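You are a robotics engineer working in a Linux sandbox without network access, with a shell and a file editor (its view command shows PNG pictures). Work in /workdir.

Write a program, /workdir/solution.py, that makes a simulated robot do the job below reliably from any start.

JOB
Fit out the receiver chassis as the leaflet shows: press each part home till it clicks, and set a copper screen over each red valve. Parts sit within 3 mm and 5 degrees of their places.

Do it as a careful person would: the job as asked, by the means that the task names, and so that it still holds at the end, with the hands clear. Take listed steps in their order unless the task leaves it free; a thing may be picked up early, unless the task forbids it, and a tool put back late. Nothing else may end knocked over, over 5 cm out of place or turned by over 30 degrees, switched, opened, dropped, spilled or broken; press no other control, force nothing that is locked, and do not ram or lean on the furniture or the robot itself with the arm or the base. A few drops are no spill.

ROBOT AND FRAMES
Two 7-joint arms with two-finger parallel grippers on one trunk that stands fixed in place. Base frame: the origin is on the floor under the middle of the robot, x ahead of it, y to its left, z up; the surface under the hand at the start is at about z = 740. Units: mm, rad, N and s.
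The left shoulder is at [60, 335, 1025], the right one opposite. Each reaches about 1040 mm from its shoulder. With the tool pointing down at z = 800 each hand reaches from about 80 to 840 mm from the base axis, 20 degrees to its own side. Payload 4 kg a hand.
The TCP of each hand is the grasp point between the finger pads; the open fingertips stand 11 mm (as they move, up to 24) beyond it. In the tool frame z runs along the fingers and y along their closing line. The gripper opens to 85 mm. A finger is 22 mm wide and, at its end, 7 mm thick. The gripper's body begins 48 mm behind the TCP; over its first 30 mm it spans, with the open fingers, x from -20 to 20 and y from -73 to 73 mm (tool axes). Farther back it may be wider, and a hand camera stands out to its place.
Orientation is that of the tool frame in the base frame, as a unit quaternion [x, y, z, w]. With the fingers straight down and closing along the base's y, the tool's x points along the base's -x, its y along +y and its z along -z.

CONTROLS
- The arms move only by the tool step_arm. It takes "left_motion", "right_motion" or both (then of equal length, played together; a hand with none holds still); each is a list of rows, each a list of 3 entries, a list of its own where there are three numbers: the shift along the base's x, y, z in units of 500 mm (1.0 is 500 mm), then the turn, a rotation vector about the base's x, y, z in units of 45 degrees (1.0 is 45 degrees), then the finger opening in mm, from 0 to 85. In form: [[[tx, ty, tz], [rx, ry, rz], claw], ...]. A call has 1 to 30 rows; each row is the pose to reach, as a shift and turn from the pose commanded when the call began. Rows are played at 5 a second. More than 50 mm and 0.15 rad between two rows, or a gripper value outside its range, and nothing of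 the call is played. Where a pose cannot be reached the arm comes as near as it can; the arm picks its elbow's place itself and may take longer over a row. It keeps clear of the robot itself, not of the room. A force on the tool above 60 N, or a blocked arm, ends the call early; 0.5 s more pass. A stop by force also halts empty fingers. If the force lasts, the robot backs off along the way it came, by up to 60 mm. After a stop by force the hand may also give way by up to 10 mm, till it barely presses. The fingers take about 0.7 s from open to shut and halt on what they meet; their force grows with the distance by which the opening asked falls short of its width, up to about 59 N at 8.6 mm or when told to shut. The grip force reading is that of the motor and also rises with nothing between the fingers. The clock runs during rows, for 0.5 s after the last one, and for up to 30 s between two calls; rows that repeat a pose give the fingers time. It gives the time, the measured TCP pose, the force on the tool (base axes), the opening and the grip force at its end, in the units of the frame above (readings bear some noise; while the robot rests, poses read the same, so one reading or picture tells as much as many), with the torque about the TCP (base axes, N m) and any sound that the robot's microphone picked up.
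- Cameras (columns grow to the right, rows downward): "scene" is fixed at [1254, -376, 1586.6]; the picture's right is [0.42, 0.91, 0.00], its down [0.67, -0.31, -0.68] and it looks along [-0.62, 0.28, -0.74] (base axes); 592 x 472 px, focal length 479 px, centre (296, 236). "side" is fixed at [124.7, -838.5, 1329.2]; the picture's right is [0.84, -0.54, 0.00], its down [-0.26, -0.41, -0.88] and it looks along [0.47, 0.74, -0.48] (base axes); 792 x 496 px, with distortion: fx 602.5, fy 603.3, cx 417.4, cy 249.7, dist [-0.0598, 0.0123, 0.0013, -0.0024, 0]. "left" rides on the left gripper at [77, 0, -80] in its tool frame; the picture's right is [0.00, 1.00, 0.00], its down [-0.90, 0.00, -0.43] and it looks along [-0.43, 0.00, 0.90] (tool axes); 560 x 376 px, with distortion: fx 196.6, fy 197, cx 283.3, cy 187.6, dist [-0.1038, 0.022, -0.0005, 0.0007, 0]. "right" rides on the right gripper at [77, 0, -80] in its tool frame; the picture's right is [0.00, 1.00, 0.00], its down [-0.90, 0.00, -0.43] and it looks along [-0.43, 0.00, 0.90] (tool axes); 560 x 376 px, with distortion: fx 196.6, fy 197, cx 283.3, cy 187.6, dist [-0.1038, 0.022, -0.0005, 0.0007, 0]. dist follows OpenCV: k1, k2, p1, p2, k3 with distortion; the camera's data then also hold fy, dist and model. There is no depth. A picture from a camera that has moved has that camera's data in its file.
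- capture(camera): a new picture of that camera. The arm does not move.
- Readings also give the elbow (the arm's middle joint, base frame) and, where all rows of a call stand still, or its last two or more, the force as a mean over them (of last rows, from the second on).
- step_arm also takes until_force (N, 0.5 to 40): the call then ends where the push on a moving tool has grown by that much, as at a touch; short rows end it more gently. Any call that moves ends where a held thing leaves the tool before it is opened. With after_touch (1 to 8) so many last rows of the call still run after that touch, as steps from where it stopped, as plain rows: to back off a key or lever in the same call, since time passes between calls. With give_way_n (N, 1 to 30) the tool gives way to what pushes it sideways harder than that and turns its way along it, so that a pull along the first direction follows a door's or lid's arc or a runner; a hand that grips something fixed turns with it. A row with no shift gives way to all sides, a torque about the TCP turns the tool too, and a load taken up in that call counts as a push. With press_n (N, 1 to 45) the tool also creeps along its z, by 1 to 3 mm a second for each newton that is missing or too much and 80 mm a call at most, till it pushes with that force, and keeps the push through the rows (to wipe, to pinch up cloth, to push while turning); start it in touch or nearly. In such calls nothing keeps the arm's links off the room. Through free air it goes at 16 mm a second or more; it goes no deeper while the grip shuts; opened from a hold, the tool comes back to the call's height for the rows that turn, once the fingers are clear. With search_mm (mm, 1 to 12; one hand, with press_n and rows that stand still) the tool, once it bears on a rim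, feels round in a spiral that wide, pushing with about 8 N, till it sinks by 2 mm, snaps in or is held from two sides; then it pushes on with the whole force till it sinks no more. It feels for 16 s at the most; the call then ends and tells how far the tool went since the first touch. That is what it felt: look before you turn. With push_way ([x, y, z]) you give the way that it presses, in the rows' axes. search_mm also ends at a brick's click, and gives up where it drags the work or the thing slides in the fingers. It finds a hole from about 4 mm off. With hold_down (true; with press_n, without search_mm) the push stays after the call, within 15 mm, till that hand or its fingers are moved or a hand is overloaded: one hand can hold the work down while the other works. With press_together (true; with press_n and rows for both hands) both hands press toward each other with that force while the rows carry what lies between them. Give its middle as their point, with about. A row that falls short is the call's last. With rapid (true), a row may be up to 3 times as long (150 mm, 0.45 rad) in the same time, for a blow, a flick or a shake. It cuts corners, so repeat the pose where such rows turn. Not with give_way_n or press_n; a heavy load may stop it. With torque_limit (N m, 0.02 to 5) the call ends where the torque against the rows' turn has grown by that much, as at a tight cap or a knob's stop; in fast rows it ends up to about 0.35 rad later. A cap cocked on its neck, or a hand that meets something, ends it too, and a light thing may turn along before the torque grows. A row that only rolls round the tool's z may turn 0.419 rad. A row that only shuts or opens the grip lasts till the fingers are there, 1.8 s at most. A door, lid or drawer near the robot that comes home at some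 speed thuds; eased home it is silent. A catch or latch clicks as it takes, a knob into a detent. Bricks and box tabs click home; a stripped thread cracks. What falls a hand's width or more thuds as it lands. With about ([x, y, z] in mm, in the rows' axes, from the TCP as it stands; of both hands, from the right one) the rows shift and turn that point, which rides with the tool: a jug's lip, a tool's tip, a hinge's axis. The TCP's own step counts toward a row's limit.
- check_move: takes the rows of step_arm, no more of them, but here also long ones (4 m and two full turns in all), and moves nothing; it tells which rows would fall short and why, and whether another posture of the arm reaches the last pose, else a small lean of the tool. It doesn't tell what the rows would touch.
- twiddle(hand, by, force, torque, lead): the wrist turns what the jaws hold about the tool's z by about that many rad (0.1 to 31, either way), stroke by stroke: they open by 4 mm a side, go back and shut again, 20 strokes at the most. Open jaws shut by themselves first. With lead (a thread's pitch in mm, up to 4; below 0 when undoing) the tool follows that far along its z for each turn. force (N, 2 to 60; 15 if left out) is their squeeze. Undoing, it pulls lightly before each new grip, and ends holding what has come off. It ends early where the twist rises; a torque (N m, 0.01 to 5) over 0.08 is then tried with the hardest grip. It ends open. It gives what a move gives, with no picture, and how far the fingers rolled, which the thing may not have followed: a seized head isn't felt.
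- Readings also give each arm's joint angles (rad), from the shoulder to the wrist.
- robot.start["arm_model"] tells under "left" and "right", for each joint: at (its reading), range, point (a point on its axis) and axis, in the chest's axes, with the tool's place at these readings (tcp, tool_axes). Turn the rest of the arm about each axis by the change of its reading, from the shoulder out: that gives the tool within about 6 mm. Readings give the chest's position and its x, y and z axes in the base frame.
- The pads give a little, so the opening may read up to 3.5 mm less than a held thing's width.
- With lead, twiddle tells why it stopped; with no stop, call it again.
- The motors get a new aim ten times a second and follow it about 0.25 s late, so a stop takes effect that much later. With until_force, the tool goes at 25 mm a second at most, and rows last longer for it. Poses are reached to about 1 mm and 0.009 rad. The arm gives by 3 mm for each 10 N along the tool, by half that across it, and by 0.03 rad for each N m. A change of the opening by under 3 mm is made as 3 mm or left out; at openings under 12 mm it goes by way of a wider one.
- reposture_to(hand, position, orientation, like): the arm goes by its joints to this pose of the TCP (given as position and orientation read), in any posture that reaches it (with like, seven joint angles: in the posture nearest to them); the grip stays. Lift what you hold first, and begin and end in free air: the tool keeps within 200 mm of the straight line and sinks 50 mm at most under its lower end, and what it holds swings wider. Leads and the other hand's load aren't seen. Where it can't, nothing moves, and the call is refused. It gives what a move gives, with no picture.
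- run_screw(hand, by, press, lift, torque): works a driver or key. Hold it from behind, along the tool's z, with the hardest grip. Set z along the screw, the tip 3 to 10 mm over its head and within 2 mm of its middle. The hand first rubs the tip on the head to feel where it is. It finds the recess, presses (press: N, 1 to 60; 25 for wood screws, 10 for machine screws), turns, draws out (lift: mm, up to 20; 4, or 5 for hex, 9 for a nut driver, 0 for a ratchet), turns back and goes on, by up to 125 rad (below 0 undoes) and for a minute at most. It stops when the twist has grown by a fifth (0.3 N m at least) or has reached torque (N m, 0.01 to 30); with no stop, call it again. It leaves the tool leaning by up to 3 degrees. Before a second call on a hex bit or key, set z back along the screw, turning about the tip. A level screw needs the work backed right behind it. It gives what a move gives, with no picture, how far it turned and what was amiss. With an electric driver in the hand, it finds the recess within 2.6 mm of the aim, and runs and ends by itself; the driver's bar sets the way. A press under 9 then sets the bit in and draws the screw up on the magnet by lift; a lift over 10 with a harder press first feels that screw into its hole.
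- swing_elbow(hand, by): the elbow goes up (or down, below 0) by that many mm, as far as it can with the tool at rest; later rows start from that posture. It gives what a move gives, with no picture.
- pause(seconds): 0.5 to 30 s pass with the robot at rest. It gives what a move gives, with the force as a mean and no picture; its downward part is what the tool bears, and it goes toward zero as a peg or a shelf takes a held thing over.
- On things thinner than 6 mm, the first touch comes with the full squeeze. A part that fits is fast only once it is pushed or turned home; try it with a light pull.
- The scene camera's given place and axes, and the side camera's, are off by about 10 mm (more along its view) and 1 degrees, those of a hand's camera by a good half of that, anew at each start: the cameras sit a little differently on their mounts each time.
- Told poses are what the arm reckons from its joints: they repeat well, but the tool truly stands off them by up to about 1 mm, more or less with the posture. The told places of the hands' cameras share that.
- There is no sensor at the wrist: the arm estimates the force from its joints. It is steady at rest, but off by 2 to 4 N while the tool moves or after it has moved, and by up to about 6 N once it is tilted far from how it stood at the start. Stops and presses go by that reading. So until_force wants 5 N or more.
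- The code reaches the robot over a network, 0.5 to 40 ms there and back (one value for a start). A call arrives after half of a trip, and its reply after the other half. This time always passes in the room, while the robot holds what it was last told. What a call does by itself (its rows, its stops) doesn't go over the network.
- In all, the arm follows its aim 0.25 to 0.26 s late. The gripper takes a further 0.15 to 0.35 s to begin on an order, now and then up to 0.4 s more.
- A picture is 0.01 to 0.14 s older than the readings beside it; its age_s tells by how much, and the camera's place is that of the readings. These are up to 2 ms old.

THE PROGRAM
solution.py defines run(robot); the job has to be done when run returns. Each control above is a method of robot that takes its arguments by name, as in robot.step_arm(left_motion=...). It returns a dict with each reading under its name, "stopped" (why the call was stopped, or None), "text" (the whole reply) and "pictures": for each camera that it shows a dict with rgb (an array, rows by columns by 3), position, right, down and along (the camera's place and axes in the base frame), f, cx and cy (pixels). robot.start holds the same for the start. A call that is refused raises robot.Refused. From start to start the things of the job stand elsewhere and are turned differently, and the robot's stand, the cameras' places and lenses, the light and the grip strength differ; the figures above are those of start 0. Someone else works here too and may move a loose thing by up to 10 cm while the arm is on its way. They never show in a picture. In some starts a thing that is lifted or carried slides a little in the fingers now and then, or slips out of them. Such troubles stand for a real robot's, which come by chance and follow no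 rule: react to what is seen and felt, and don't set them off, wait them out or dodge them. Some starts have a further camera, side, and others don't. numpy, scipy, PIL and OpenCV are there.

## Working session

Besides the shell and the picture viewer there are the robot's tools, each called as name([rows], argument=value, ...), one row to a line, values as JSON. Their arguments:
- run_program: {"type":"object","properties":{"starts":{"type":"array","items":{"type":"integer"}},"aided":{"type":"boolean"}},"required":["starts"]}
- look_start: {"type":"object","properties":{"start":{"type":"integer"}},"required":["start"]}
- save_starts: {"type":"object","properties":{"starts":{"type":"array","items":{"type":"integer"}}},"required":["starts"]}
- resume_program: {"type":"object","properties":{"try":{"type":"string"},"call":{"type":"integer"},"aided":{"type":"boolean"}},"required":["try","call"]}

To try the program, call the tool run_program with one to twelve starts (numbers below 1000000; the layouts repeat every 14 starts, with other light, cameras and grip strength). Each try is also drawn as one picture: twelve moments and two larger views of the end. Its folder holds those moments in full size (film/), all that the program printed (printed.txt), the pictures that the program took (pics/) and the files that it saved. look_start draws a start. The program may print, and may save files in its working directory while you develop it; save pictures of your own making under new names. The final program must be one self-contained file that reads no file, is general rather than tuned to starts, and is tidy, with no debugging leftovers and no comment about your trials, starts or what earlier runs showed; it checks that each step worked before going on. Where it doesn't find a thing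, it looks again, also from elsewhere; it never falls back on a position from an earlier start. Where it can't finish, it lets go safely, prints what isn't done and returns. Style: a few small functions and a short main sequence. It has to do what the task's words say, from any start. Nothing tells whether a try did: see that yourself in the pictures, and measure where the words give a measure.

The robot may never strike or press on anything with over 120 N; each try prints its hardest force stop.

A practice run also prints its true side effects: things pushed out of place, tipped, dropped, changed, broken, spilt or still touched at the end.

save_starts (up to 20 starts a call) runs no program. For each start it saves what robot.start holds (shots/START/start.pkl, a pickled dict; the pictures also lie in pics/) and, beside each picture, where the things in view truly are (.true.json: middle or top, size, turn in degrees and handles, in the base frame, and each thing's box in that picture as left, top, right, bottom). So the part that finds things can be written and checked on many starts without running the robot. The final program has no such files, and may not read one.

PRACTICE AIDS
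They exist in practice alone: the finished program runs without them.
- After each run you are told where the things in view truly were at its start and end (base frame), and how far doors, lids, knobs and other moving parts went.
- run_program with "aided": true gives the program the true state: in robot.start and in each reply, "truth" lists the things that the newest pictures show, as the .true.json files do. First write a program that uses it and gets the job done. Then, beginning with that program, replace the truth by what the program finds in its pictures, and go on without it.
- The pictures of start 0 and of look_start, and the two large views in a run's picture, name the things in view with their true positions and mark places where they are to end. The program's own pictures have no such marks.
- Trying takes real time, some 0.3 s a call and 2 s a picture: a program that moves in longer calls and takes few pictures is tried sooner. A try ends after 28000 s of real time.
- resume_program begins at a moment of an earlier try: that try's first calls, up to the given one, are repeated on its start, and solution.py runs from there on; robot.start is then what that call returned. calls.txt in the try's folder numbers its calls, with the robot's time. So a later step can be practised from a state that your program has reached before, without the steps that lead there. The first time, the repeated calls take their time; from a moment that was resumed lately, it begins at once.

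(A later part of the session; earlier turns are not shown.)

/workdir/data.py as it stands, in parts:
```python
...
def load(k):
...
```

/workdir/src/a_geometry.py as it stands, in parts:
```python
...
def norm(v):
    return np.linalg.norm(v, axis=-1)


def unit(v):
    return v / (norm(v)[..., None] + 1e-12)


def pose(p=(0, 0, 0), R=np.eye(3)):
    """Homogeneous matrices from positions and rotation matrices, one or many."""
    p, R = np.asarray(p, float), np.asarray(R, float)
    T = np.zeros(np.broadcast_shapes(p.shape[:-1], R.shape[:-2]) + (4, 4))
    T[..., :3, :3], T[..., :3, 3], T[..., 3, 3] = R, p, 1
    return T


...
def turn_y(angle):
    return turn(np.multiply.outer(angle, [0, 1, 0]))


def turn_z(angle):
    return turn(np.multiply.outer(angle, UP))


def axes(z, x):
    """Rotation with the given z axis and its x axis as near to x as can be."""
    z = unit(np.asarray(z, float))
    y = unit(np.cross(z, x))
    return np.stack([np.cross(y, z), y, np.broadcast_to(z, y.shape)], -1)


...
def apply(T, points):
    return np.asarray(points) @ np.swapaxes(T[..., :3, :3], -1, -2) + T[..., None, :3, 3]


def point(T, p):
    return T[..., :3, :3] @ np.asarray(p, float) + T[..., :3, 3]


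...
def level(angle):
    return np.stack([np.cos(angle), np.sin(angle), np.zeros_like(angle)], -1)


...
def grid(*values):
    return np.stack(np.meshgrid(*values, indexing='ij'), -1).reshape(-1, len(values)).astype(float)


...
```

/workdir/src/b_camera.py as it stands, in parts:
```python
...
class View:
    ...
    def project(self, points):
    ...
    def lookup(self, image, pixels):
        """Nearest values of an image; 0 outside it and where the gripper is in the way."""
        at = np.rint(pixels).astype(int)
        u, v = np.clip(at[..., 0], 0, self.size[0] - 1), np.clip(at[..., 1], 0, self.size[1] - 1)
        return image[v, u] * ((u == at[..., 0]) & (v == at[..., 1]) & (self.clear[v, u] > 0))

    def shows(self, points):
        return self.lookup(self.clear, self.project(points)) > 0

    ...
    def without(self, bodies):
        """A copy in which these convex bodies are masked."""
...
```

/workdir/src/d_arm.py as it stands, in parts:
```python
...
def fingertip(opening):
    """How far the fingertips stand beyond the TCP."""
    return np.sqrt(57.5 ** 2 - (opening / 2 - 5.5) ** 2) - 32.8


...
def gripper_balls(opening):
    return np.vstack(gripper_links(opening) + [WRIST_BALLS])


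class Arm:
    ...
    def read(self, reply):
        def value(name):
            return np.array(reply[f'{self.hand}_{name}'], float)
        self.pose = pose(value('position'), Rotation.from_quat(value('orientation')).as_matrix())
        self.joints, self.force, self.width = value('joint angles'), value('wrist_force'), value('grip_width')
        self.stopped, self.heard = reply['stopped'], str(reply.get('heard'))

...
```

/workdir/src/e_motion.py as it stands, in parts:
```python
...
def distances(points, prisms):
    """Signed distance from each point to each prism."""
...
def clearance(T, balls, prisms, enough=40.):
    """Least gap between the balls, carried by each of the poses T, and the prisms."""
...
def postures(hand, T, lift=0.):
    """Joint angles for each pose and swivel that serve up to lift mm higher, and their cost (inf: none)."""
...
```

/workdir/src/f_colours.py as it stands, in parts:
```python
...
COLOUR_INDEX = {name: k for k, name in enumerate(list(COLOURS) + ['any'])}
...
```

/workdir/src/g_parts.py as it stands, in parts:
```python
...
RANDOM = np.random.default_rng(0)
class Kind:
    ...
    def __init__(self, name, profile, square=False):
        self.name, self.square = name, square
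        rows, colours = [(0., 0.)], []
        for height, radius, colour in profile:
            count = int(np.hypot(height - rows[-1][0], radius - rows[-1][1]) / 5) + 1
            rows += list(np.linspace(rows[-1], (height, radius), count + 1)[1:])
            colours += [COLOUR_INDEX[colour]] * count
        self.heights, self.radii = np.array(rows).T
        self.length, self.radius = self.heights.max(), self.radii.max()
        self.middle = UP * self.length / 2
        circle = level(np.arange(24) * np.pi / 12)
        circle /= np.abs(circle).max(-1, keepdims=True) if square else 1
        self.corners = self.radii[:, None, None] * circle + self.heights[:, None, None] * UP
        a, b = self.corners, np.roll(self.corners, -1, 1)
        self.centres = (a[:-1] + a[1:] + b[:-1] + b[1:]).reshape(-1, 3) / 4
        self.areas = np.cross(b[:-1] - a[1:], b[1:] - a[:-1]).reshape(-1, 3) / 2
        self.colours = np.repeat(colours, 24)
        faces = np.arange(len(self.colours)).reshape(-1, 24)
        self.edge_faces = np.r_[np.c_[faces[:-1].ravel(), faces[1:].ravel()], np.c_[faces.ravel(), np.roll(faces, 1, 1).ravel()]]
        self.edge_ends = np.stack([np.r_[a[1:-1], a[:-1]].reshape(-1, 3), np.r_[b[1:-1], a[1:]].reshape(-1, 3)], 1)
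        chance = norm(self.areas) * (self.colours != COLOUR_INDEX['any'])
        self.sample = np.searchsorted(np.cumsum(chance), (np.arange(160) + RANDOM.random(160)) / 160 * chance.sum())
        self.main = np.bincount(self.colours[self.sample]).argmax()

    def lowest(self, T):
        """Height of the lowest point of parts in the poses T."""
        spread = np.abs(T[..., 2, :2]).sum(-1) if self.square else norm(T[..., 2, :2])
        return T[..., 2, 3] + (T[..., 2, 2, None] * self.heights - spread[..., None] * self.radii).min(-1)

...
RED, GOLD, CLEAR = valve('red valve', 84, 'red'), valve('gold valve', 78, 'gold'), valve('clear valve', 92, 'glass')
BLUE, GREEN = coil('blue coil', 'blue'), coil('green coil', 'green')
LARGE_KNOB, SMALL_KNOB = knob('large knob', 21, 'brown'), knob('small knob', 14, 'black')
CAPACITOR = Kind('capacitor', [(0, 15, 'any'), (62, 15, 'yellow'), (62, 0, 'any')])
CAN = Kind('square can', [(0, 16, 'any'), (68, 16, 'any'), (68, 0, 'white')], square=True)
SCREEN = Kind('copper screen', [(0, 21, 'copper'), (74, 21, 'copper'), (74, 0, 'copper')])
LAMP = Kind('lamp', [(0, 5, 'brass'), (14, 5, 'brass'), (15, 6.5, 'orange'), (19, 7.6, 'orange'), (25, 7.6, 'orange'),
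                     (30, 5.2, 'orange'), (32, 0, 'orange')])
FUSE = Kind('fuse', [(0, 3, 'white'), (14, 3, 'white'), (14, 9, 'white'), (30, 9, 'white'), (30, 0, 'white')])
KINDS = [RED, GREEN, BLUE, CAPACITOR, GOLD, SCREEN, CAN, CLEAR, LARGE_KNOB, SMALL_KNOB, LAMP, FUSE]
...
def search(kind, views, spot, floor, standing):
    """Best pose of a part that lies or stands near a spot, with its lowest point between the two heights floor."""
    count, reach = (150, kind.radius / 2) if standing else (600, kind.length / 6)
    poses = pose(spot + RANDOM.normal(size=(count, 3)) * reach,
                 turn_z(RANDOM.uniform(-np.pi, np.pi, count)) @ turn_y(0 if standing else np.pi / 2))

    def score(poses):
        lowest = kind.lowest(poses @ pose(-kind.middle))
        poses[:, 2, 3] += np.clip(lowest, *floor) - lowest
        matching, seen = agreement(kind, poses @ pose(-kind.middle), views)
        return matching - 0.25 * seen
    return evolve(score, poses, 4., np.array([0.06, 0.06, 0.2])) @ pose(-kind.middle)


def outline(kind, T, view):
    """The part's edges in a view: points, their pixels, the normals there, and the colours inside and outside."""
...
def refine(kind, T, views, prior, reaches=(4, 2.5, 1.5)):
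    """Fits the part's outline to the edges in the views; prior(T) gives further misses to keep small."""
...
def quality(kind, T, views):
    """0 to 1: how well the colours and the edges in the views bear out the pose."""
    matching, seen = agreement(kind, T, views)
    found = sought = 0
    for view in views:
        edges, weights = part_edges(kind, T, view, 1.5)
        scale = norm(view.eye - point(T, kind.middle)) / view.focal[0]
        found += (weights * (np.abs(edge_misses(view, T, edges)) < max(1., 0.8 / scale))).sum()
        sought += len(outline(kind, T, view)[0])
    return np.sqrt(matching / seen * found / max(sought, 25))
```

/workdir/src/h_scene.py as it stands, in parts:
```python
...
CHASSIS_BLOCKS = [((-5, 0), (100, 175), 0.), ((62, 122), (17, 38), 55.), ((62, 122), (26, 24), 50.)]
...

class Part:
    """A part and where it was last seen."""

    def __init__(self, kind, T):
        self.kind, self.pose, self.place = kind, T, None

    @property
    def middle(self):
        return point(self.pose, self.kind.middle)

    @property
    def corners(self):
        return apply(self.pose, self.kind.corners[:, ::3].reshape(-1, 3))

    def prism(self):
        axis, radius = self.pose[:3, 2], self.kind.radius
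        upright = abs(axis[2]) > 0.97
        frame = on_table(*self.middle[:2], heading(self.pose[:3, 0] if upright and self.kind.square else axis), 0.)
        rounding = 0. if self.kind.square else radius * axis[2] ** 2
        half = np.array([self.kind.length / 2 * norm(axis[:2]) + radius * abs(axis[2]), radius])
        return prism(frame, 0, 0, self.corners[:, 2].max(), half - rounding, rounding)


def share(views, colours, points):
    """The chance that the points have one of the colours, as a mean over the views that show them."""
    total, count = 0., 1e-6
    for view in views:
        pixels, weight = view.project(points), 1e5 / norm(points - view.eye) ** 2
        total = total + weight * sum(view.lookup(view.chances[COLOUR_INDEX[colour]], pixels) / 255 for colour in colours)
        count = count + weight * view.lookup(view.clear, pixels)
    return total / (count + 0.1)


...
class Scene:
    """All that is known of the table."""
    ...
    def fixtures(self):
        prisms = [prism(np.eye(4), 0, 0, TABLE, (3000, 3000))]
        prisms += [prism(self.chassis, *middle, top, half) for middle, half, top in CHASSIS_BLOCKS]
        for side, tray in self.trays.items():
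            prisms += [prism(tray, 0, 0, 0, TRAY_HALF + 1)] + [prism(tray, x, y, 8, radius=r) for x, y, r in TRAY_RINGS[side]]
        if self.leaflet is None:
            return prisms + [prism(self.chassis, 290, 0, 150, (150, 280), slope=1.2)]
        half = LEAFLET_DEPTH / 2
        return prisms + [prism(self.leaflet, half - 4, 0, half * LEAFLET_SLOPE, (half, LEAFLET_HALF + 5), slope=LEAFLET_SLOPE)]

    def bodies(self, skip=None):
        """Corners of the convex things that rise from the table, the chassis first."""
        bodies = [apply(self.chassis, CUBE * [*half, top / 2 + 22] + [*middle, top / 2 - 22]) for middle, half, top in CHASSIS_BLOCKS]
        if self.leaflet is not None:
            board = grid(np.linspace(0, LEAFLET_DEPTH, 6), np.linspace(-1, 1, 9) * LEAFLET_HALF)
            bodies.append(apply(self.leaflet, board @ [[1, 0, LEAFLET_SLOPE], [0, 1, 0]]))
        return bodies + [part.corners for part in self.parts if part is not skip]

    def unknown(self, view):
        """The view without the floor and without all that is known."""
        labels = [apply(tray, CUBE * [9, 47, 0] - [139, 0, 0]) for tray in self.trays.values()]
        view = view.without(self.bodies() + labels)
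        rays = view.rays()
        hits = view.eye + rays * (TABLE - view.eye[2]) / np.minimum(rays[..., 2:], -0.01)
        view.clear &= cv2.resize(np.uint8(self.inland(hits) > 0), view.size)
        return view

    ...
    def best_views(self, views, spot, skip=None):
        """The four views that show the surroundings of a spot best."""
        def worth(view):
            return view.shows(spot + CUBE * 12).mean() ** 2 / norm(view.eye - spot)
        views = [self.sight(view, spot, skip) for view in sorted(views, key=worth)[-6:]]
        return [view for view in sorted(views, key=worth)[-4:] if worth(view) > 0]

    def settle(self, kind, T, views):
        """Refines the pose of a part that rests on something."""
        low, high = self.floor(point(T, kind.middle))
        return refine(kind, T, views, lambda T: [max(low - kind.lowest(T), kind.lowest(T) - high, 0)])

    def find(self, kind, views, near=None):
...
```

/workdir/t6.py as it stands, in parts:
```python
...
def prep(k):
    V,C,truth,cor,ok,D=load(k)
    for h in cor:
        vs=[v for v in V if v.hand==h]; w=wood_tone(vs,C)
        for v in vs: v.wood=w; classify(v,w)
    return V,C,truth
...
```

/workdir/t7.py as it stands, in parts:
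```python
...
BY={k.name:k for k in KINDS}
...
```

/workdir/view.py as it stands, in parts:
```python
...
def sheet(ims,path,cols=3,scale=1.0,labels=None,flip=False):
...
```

View /workdir/tmp/a.png

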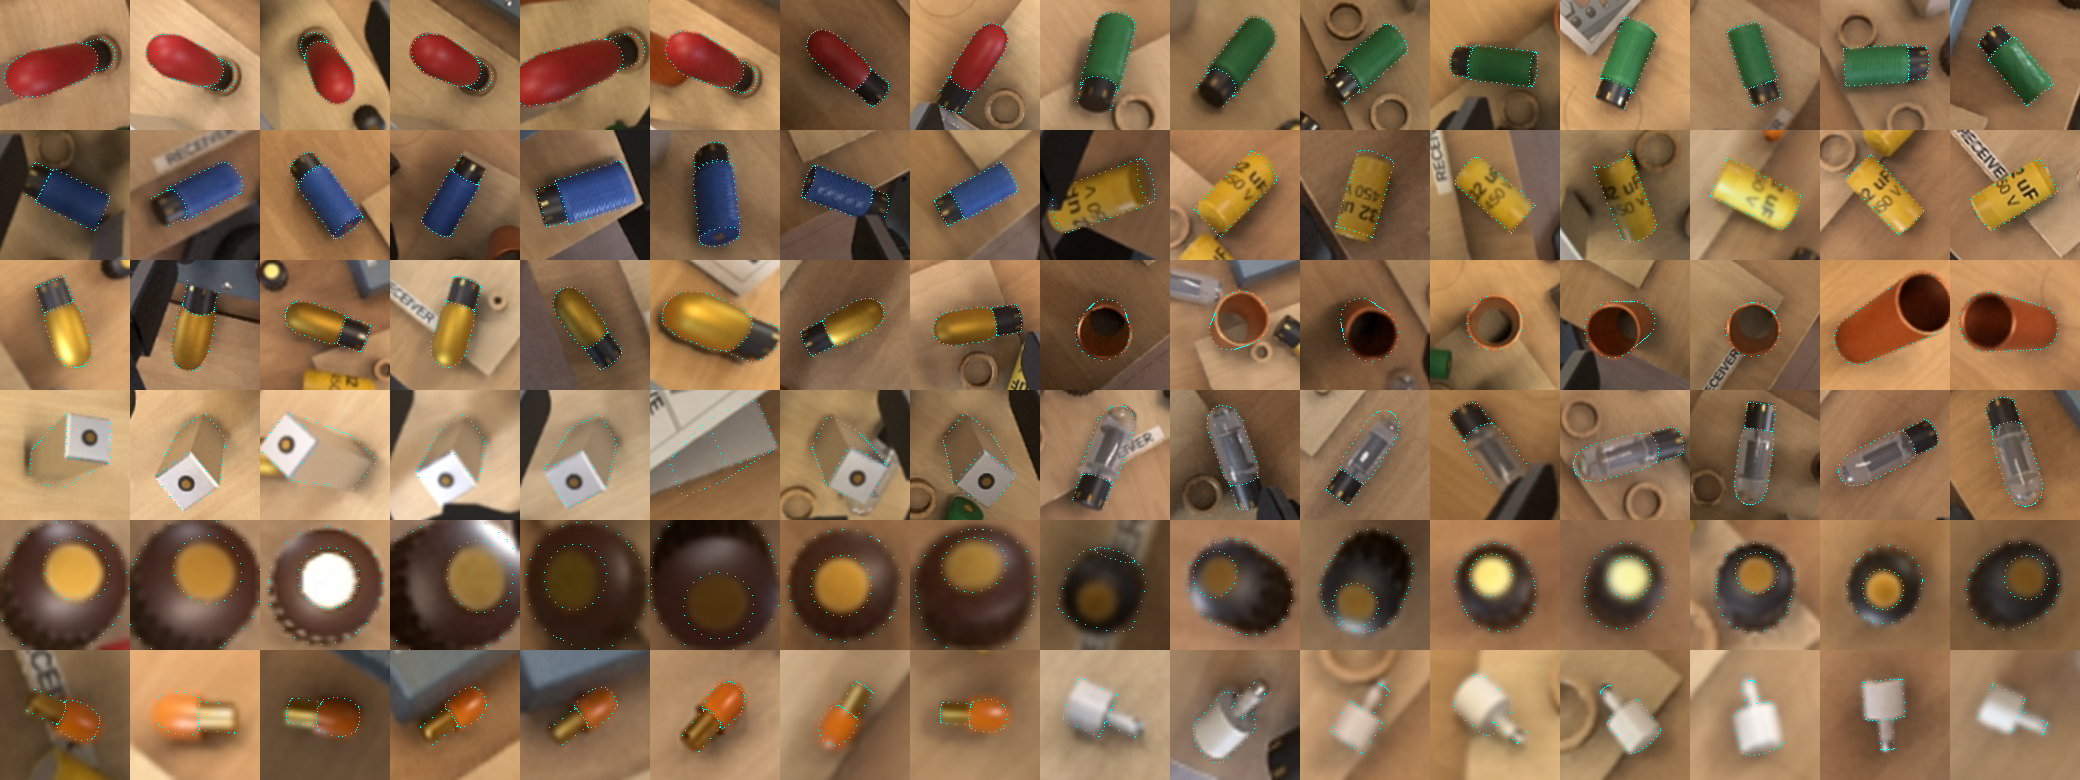

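```bash
cd /workdir; python - <<'E'
s=open('/workdir/src/g_parts.py').read()
s=s.replace("""        circle /= np.abs(circle).max(-1, keepdims=True) if square else 1
        self.corners = self.radii[:, None, None] * circle + self.heights[:, None, None] * UP""",
"""        stretch = np.where(square & (self.radii[:, None] > 7), np.abs(circle).max(-1), 1)
        self.corners = (self.radii[:, None] / stretch)[..., None] * circle + self.heights[:, None, None] * UP""")
s=s.replace("(68, 16, 'any'), (68, 0, 'white')]","(66, 16, 'any'), (66, 5.5, 'white'), (66.5, 3, 'black'), (66.5, 0, 'brass')]")
s=s.replace("[(0, 15, 'any'), (62, 15, 'yellow'), (62, 0, 'any')]","[(0, 15, 'yellow'), (61.5, 15, 'yellow'), (61.5, 0, 'yellow')]")
s=s.replace("""        sought += len(outline(kind, T, view)[0])""","""        sought += np.where(np.minimum(*outline(kind, T, view)[3:]) == COLOUR_INDEX['any'], 0.3, 1).sum()""").replace("np.sqrt(matching / seen * found / max(sought, 25))","np.sqrt(matching / seen * min(found / max(sought, 25), 1))")
s+='''

def print_offset(T, views):
    """How much more print a capacitor shows on its upper half than on its lower one; its bold line is near the top."""
    heights, angles = np.arange(9., 53.), np.arange(48) * np.pi / 24
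    normals = level(angles) @ T[:3, :3].T
    points = apply(T, heights[:, None] * UP)[:, None] + CAPACITOR.radius * normals
    offset = 0.
    for view in views:
        rays = view.eye - points
        shown = view.shows(points).all(0) & ((unit(rays) * normals).sum(-1).min(0) > 0.35)
        light = view.lookup(view.rgb[..., 0], view.project(points[:, shown])) + 5
        ink = np.clip(0.85 - light / np.percentile(light, 70, 0), 0, 0.3) if shown.any() else light
        offset += (ink[-16:].sum() - ink[:16].sum()) * 100 / norm(rays).mean()
    return offset
'''
open('/workdir/src/g_parts.py','w').write(s)
s=open('/workdir/src/h_scene.py').read()
s=s.replace("""        view = view.without(self.bodies() + labels)""","""        plate = [] if self.leaflet is None else [apply(self.leaflet, grid(np.linspace(5, 230, 5), np.linspace(-215, 215, 9), [3]))]
        view = view.without(self.bodies() + labels + plate)""")
open('/workdir/src/h_scene.py','w').write(s)
E
cat > t9.py <<'E'
from t8 import *
A=pickle.load(open('tmp/fits.pkl','rb')); ims=[]; lab=[]
for k,R,M,(C,trays,leaf,table) in A:
    V,C,truth=prep(k); S=Scene(C); S.trays,S.leaflet,S.table=trays,leaf,table
    S.parts=[Part(BY[r[0]],r[1]) for r in R]
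    for p in S.parts:
        if p.kind is CAPACITOR:
            vs=S.best_views(V,p.middle,p); T=S.settle(p.kind,search(p.kind,vs,p.middle,(740,748),False),vs); o=print_offset(T,vs)
            if o<0: T=T@pose(2*p.kind.middle,turn_y(np.pi))
            t=min(truth,key=lambda t:norm(t['centre']-p.middle))
            print(k,round(abs(o),1),t['tilt'],np.degrees(np.arccos(T[2,2])).round(1),norm(point(T,p.kind.middle)-t['centre']).round(1),end=' | ')
            v=vs[-1]; P=apply(T,grid(np.arange(70,-8,-.5),[0],[0])[:,::-1])[:,None]+np.arange(-22,22,.5)[:,None]*unit(np.cross(T[:3,2],v.eye-p.middle))+8*unit(v.eye-p.middle)
            ims.append(cv2.remap(v.rgb,np.float32(v.project(P)),None,cv2.INTER_CUBIC).clip(0,255).astype(np.uint8)); lab.append(round(abs(o)))
sheet(ims,'tmp/a.png',12,labels=lab)
E
python t9.py
```

```text
100 5.9 90 87.3 1.4 | 100 29.6 90 89.6 1.9 | 101 8.9 90 90.8 1.1 | 101 4.2 103 102.8 1.1 | 102 13.6 99 100.5 0.4 | 102 21.1 90 90.4 0.3 | 103 12.5 90 87.8 2.2 | 103 12.2 90 90.0 2.0 | 104 13.7 90 92.5 0.9 | 104 15.6 90 92.1 1.6 | 105 22.8 90 90.8 1.8 | 105 20.2 90 89.5 1.4 | 106 14.1 90 94.7 1.2 | 106 10.7 90 92.9 2.0 | 107 8.0 90 88.0 1.2 | 107 23.8 90 90.0 2.4 | 108 15.3 81 80.4 2.6 | 108 6.3 106 93.3 1.6 | 109 15.9 90 89.1 1.1 | 109 9.8 90 90.5 1.7 | 110 12.7 90 89.4 1.5 | 110 11.6 90 89.9 1.3 | 111 15.8 89 88.7 1.4 | 111 8.2 89 89.3 1.7 | 
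```

View /workdir/tmp/a.png

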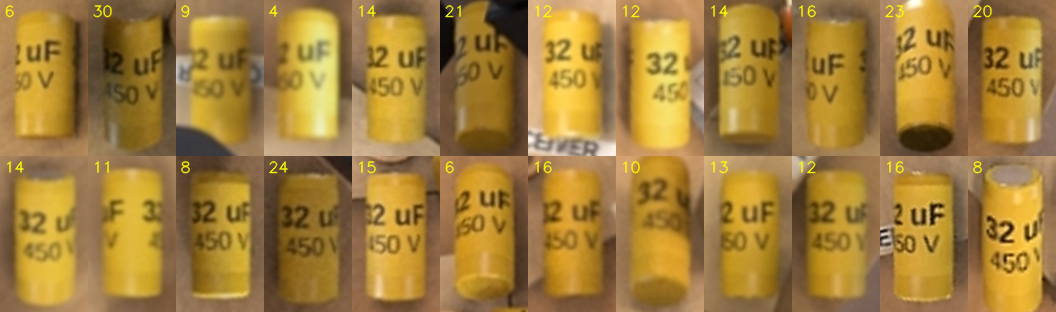

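```bash
cd /workdir; python - <<'E'
s=open('/workdir/src/g_parts.py').read()
s=s.replace("np.arange(9., 53.)","np.arange(12., 51.)").replace("ink[-16:].sum() - ink[:16].sum()","ink[-12:].sum() - ink[:12].sum()")
s=s.replace("@ turn_y(0 if standing else np.pi / 2))","@ turn_y(RANDOM.normal(0 if standing else np.pi / 2, 0.13, count)))")
s=s.replace("""        chance = norm(self.areas)""","""        wide = self.heights[self.radii > 0.93 * self.radius]
        self.grip_zone = np.arange(wide.min(), wide.max() + 3)
        chance = norm(self.areas)""")
open('/workdir/src/g_parts.py','w').write(s)
s=open('/workdir/src/h_scene.py').read()
s=s.replace("""        return refine(kind, T, views, lambda T: [max(low - kind.lowest(T), kind.lowest(T) - high, 0)])
""","""        T = refine(kind, T, views, lambda T: [max(low - kind.lowest(T), kind.lowest(T) - high, 0)])
        flipped = print_offset(T, views) < 0 if kind is CAPACITOR and abs(T[2, 2]) < 0.7 else kind is SCREEN and T[2, 2] < 0
        return T @ end_over_end(kind) if flipped else T
""")
s=s.replace("""def share(""","""def end_over_end(kind):
    return pose(2 * kind.middle, turn_y(np.pi))


def share(""")
s=s.replace("""        prisms += [prism(self.chassis, *middle, top, half) for middle, half, top in CHASSIS_BLOCKS]
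""","""        prisms += [prism(self.chassis, *middle, top, half) for middle, half, top in CHASSIS_BLOCKS]
        prisms += [prism(self.chassis, *place.at, place.rim, radius=place.width / 2) for place in PLACES]
""")
s=s.replace("""class Part:""","""class Place:
    \"\"\"Where a part belongs: x and y on the chassis, the height of its seat, and its socket's height and width.\"\"\"

    def __init__(self, kind, x, y, rim, width, seat=0.):
        self.kind, self.at, self.rim, self.width, self.seat = kind, (x, y), rim, width, seat


STEPS = [  # as the leaflet numbers them, from 2 to 10
    [Place(LARGE_KNOB, -67, 78, 16, 12, 3), Place(SMALL_KNOB, -67, 10, 16, 12, 3), Place(SMALL_KNOB, -67, -46.5, 16, 12, 3)],
    [Place(FUSE, -67, -150, 14, 18), Place(LAMP, -67, -100, 10, 21)],
    [Place(CAPACITOR, 65, -30, 8, 37), Place(CAPACITOR, 65, -90, 8, 37)],
    [Place(CAN, 0, 30, 6.3, 50), Place(CAN, 0, -90, 6.3, 50)],
    [Place(BLUE, -67, 150, 9, 36), Place(GREEN, 0, 150, 9, 36)],
    [Place(RED, 0, 90, 9, 36), Place(RED, 0, -30, 9, 36)],
    [Place(SCREEN, 0, 90, 9, 36), Place(SCREEN, 0, -30, 9, 36)],
    [Place(GOLD, 0, -150, 9, 36)],
    [Place(CLEAR, 65, 30, 9, 36), Place(CLEAR, 65, -150, 9, 36)]]
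PLACES = sum(STEPS, [])


class Part:""")
s=s.replace("""    def bodies(""","""    def obstacles(self, skip=None):
        return self.fixtures() + [part.prism() for part in self.parts if part is not skip]

    def seat(self, place):
        return self.chassis @ pose([*place.at, place.seat])

    def bodies(""")
open('/workdir/src/h_scene.py','w').write(s)
E
cat > src/i_plan.py <<'E'
from h_scene import *
from functools import cache

# ------------------------------------------------------------------ planning
# A grasp is the tool's pose in the part's frame; the fingers close across the part's axis.

FINGER_GAP = 5.


def open_width(kind):
    return 2 * (kind.radius + FINGER_GAP)


@cache
def grasps_of(kind):
    """Grasps whose pads cover enough of the part's widest stretch, and a cost for each."""
    zone, step = kind.grip_zone, 2.5 if kind.length < 40 else 5.
    angle, side, across, height = grid(np.radians(np.arange(0, 136, 15)), [-1, 1], np.arange(-7.5, 15, 2.5),
                                       np.arange(zone[0] - 5, zone[-1], step)).T
    R = turn_y(np.pi - angle) @ turn_z((side > 0) * np.pi)
    tips = pose(np.c_[across, 0 * across, height], R)
    x, _, z = np.moveaxis(apply(inv(tips), zone[:, None] * UP), -1, 0)
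    covered = ((np.abs(x) < 9) & (z < -2) & (z > -30))
    length = covered.sum(1)
    depth, off_centre = (np.where(covered, value, 0).sum(1) / np.maximum(length, 1) for value in (-z, np.abs(x)))
    cost = 2 * np.maximum(1 - length / min(22, len(zone)), 0) + np.maximum(9 - depth, 0) * 0.1 + np.maximum(off_centre - 4, 0) * 0.15
    keep = (length >= min(12, 0.45 * len(zone))) & ((angle > 0) | (side > 0))
    return (tips @ pose(-fingertip(2 * kind.radius) * UP))[keep], cost[keep]


def rolls(kind, T):
    """The part's frame turned about its axis in all the ways that make no difference to it."""
    if kind.square:
        return T @ pose(R=turn_z(np.arange(4) * np.pi / 2))
    frame = pose(T[:3, 3], axes(T[:3, 2], [1e-3, 0, -1]))
    return frame @ pose(R=turn_z(np.arange(24 if abs(T[2, 2]) > 0.6 else 1) * np.pi / 12))


def hover_height(kind, T, prisms):
    """How far to lift a part so that it is clear of its neighbours."""
    prisms = np.array(prisms)
    near = prisms[(distances(point(T, kind.middle), prisms) < kind.length / 2 + 30) & (prisms[:, 7] == 0)]
    return max(70., near[:, 6].max() + 20 - kind.lowest(T))


def ways(hand, kind, T, grasps, prisms, least_gap=1.5):
    """For each grasp and roll of a part in the pose T: the tool's pose, the joints at hover height and the cost."""
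    tools = rolls(kind, T) @ grasps[:, None]
    joints, cost = np.zeros(tools.shape[:2] + (7,)), np.full(tools.shape[:2], np.inf)
    fit = (tools[..., 2, 2] < -0.4) & (np.abs(tools[..., 2, 1]) < 0.5)
    if fit.any():
        angles, strain = postures(hand, tools[fit], hover_height(kind, T, prisms))
        joints[fit], cost[fit] = angles[np.arange(len(angles)), strain.argmin(1)], strain.min(1)
    fit = cost < np.inf
    if fit.any():
        balls = gripper_balls(open_width(kind)) + [0, 0, 1, 0]
        fingers, body = (clearance(tools[fit], group, prisms + [Part(kind, T).prism()] * own, 12.)
                         for group, own in ((balls[balls[:, 2] > -15], 0), (balls[balls[:, 2] <= -15], 1)))
        gap = np.minimum(fingers, body - 2)
        cost[fit] += np.where(gap < least_gap, np.inf, np.maximum(7 - gap, 0) ** 2 * 0.08)
    return tools, joints, cost


def plan(hands, scene, part, goals, least_gap=1.5):
    """The cheapest way to take a part to one of the goals: cost, hand, goal, the part's pose and the grasp; or None."""
    kind, prisms, best = part.kind, scene.obstacles(part), None
    grasps, weakness = grasps_of(kind)
    for hand in hands:
        for T in [part.pose] + [part.pose @ end_over_end(kind)] * (kind is SCREEN):
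            lean = np.arccos(-grasps[:, 2, 2])
            take = ways(hand, kind, T, grasps, prisms, least_gap)[2].min(1) + weakness + lean ** 2
            order = np.argsort(take)
            order = order[take[order] < np.inf]
            k = np.concatenate([order[np.isclose(grasps[order, 2, 0], value)][:8] for value in np.unique(grasps[:, 2, 0].round(9))])
            for goal in goals if len(k) else []:
                cost = take[k] + ways(hand, kind, goal, grasps[k], prisms)[2].min(1)
                if cost.min() < (best[0] if best else np.inf):
                    best = cost.min(), hand, goal, T, grasps[k[cost.argmin()]]
    return best
E
cat > t10.py <<'E'
from t8 import *
from i_plan import *
def scene_of(a):
    k,R,M,(C,trays,leaf,table)=a
    S=Scene(C); S.trays,S.leaflet,S.table=trays,leaf,table; S.parts=[Part(BY[r[0]],r[1]) for r in R]; return S
def one(a):
    S=scene_of(a); s=''; t0=time.time()
    for step in STEPS:
        for pl in step:
            c=[(plan(SIDE,S,p,[S.seat(pl)]),p) for p in S.parts if p.kind is pl.kind and p.place is None]
            if not c: s+=' ?'; continue
            r,p=min(c,key=lambda x:x[0][0] if x[0] else 99)
            if r: G=r[4]; s+=f' {r[1][0]}{np.degrees(np.arccos(-G[2,2]))*(1 if G[2,0]>=0 else -1):.0f}/{r[0]:.1f}'
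            else:
                g=grasps_of(p.kind)[0]; can=[h[0] for h in SIDE if (ways(h,p.kind,p.pose,g,S.obstacles(p))[2]<99).any()]
                s+=f' [{p.kind.name}:{"".join(can)}]'
            p.pose,p.place=S.seat(pl),pl
    print(a[0],f'{time.time()-t0:.0f}s',s,flush=True)
if __name__=='__main__':
    from multiprocessing import Pool
    print([(k.name,len(grasps_of(k)[0])) for k in KINDS])
    with Pool(2) as P: P.map(one,pickle.load(open('tmp/fits.pkl','rb')),1)
E
export OMP_NUM_THREADS=1 OPENBLAS_NUM_THREADS=1; time python t8.py
```

```text
101 1s 26s 
100 1s 31s  [capacitor 4mm 7deg q0.66] [large knob 2mm 11deg q0.73]
102 1s 27s  [clear valve 11mm 13deg q0.61]
103 1s 30s  [small knob 144mm 10deg q0.42]
104 1s 28s  [capacitor 2mm 7deg q0.64] [square can 5mm 6deg q0.84] [square can 4mm 5deg q0.78]
105 1s 29s 
106 1s 28s  [small knob 4mm 2deg q0.82]
107 1s 27s  [capacitor 18mm 51deg q0.77]
108 1s 28s  [capacitor 4mm 10deg q0.64]
109 1s 32s 
110 1s 37s  [square can 4mm 7deg q0.78]
111 1s 32s 
red valve      24 err,z,axial,tilt,q [1.27 0.55 0.97 0.49 0.82] minq 0.71
green coil     12 err,z,axial,tilt,q [ 1.33 -0.91  0.03  0.5   0.8 ] minq 0.67
blue coil      12 err,z,axial,tilt,q [ 1.   -0.44  0.14  0.32  0.84] minq 0.76
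capacitor      24 err,z,axial,tilt,q [ 1.59 -0.3  -0.04  1.05  0.77] minq 0.6
gold valve     12 err,z,axial,tilt,q [ 1.63 -0.44  0.91  0.18  0.8 ] minq 0.72
copper screen  24 err,z,axial,tilt,q [ 1.06 -0.29 -0.22  0.36  0.84] minq 0.63
square can     24 err,z,axial,tilt,q [2.14 1.26 1.05 3.57 0.78] minq 0.71
clear valve    24 err,z,axial,tilt,q [ 1.51 -0.26  0.82  0.85  0.72] minq 0.57
large knob     12 err,z,axial,tilt,q [1.67 1.31 1.3  1.45 0.77] minq 0.71
small knob     24 err,z,axial,tilt,q [1.2  0.73 0.72 0.82 0.84] minq 0.42
lamp           12 err,z,axial,tilt,q [0.  0.  0.  0.  0.7] minq 0.63
fuse           12 err,z,axial,tilt,q [0.   0.   0.   0.   0.78] minq 0.64
real	3m17.823s
user	6m9.065s
sys	0m5.440s
```

```bash
cd /workdir; export OMP_NUM_THREADS=1 OPENBLAS_NUM_THREADS=1; time python t10.py
```

```text
[('red valve', 642), ('green coil', 986), ('blue coil', 986), ('capacitor', 1188), ('gold valve', 527), ('copper screen', 1436), ('square can', 1264), ('clear valve', 792), ('large knob', 631), ('small knob', 631), ('lamp', 453), ('fuse', 702)]
101 9s  l0/1.0 l0/1.4 r45/2.3 l-30/6.0 r-45/3.6 l-30/0.5 [capacitor:r] r-15/0.1 l-30/0.3 l-30/1.2 l-30/2.2 l15/0.3 l60/3.5 l-30/0.3 l-30/0.3 [gold valve:] r-30/3.2 [clear valve:l]
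100 12s  l0/1.3 l0/1.4 r0/1.6 [fuse:] [lamp:r] [capacitor:] [capacitor:r] r0/0.0 l-30/0.3 r-45/1.9 [green coil:lr] l-15/0.3 l60/1.7 l0/0.0 r0/0.0 r-45/2.0 l-30/1.2 r-60/1.3
102 8s  l0/1.0 l0/1.2 l15/1.6 [fuse:r] [lamp:] r-30/1.3 [capacitor:r] l0/0.0 r-15/0.1 [blue coil:] r-30/1.6 l-15/0.3 l-30/1.3 l0/0.0 r-30/0.6 r-30/1.6 [clear valve:r] [clear valve:]
103 15s  l0/0.9 l0/1.3 [small knob:] [fuse:lr] r-45/3.8 r-45/1.7 r-60/4.8 l0/0.0 r0/0.0 l-30/1.6 [green coil:] l-15/0.3 [red valve:l] l0/0.0 l0/0.0 r-45/2.0 [clear valve:l] r-60/2.4
104 15s  l-15/1.2 l0/1.0 r0/1.4 r60/3.2 [lamp:] l-45/2.0 [capacitor:r] l0/0.0 r0/0.0 l-60/2.1 l-45/3.3 l15/0.3 l-30/1.1 l0/0.0 l0/0.0 r-45/1.8 r-45/1.6 l-45/1.9
105 8s  l0/1.1 l0/1.2 r0/1.3 [fuse:r] [lamp:] r-30/1.4 l45/1.9 r0/0.0 l-30/0.3 l45/2.2 l-30/1.0 l-15/0.3 [red valve:lr] r30/0.3 r-30/0.3 [gold valve:r] l-30/1.2 r45/2.1
106 10s  l0/1.1 r0/1.0 l0/1.4 r-15/2.8 r-60/4.7 l-30/1.8 [capacitor:r] l0/0.0 r0/0.0 l-30/1.5 [green coil:l] l-15/0.3 l-45/1.6 l0/0.0 r-45/0.9 [gold valve:r] [clear valve:lr] [clear valve:lr]
107 13s  l0/1.1 l0/1.3 r30/1.7 [fuse:] l-45/4.2 r15/0.2 l45/4.5 r0/0.0 l-30/0.3 l-60/2.8 r-30/1.8 l-15/0.3 [red valve:l] l0/0.0 r0/0.0 [gold valve:r] l-30/1.1 [clear valve:r]
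108 9s  l30/1.4 l0/1.1 l0/1.3 [fuse:r] [lamp:r] [capacitor:r] [capacitor:r] l0/0.0 r0/0.0 [blue coil:l] l-60/4.2 l-15/0.3 r-30/1.2 l0/0.0 r-45/1.0 r-30/1.4 l-30/1.2 l60/3.0
109 12s  l0/1.3 l0/1.2 l0/1.3 r-45/5.0 l-15/0.7 r-45/3.0 [capacitor:r] l0/0.0 r0/0.0 l-30/1.6 [green coil:] l-15/0.3 [red valve:l] l0/0.0 r-30/0.3 l-45/1.7 l-45/1.3 [clear valve:l]
110 12s  l-15/1.3 l0/1.4 l-15/1.6 l-30/3.7 [lamp:l] l-60/1.4 l60/2.7 l0/0.0 l0/0.0 l-60/3.1 [green coil:l] l-15/0.3 [red valve:l] l-15/0.1 l-30/0.3 l-45/2.0 l60/3.8 l-60/6.9
111 11s  l0/1.6 l0/1.3 r-15/1.6 [fuse:r] [lamp:r] r60/2.0 r-30/2.2 l0/0.0 r0/0.0 l-60/3.6 l-60/5.2 l15/0.3 r-45/1.0 l-15/0.1 l-15/0.1 l-45/2.6 l45/2.2 [clear valve:r]
real	1m12.412s
user	2m8.992s
sys	0m2.146s
```

```bash
cd /workdir; cat > t11.py <<'E'
from t10 import *
ims=[];lab=[]
for a in pickle.load(open('tmp/fits.pkl','rb')):
    S=scene_of(a); V=None
    for p in S.parts:
        g=grasps_of(p.kind)[0]; pr=S.obstacles(p); bad=not any((ways(h,p.kind,p.pose,g,pr)[2]<99).any() for h in SIDE)
        r=[r for r in a[1] if r[1] is p.pose][0]
        if bad or norm(r[2])>8:
            if V is None: V=prep(a[0])[0]
            gap=[x for x in (1,0,-1,-2,-4,-8,-99) if any((ways(h,p.kind,p.pose,g,pr,x)[2]<1e4).any() for h in SIDE)][:1]
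            vs=S.best_views(V,p.middle,p); v=vs[-1]; u=v.project(p.middle); w=int(150*197/norm(v.eye-p.middle))|1
            im=cv2.resize(cv2.getRectSubPix(v.rgb*(0.6+0.4*v.clear[...,None]).astype(np.float32),(w,w),tuple(map(float,u))),(260,260)).clip(0,255).astype(np.uint8)
            for q in outline(p.kind,p.pose,v)[1]: cv2.circle(im,tuple(map(int,(q-u)*260/w+130)),0,(0,255,255))
            ims.append(im); lab.append(f'{a[0]} {p.kind.name} {gap} {len(vs)}v z{p.kind.lowest(p.pose):.0f}')
sheet(ims,'tmp/a.png',6,labels=lab)
E
export OMP_NUM_THREADS=1 OPENBLAS_NUM_THREADS=1; time python t11.py
```

```text
real	1m9.717s
user	1m8.970s
sys	0m0.720s
```

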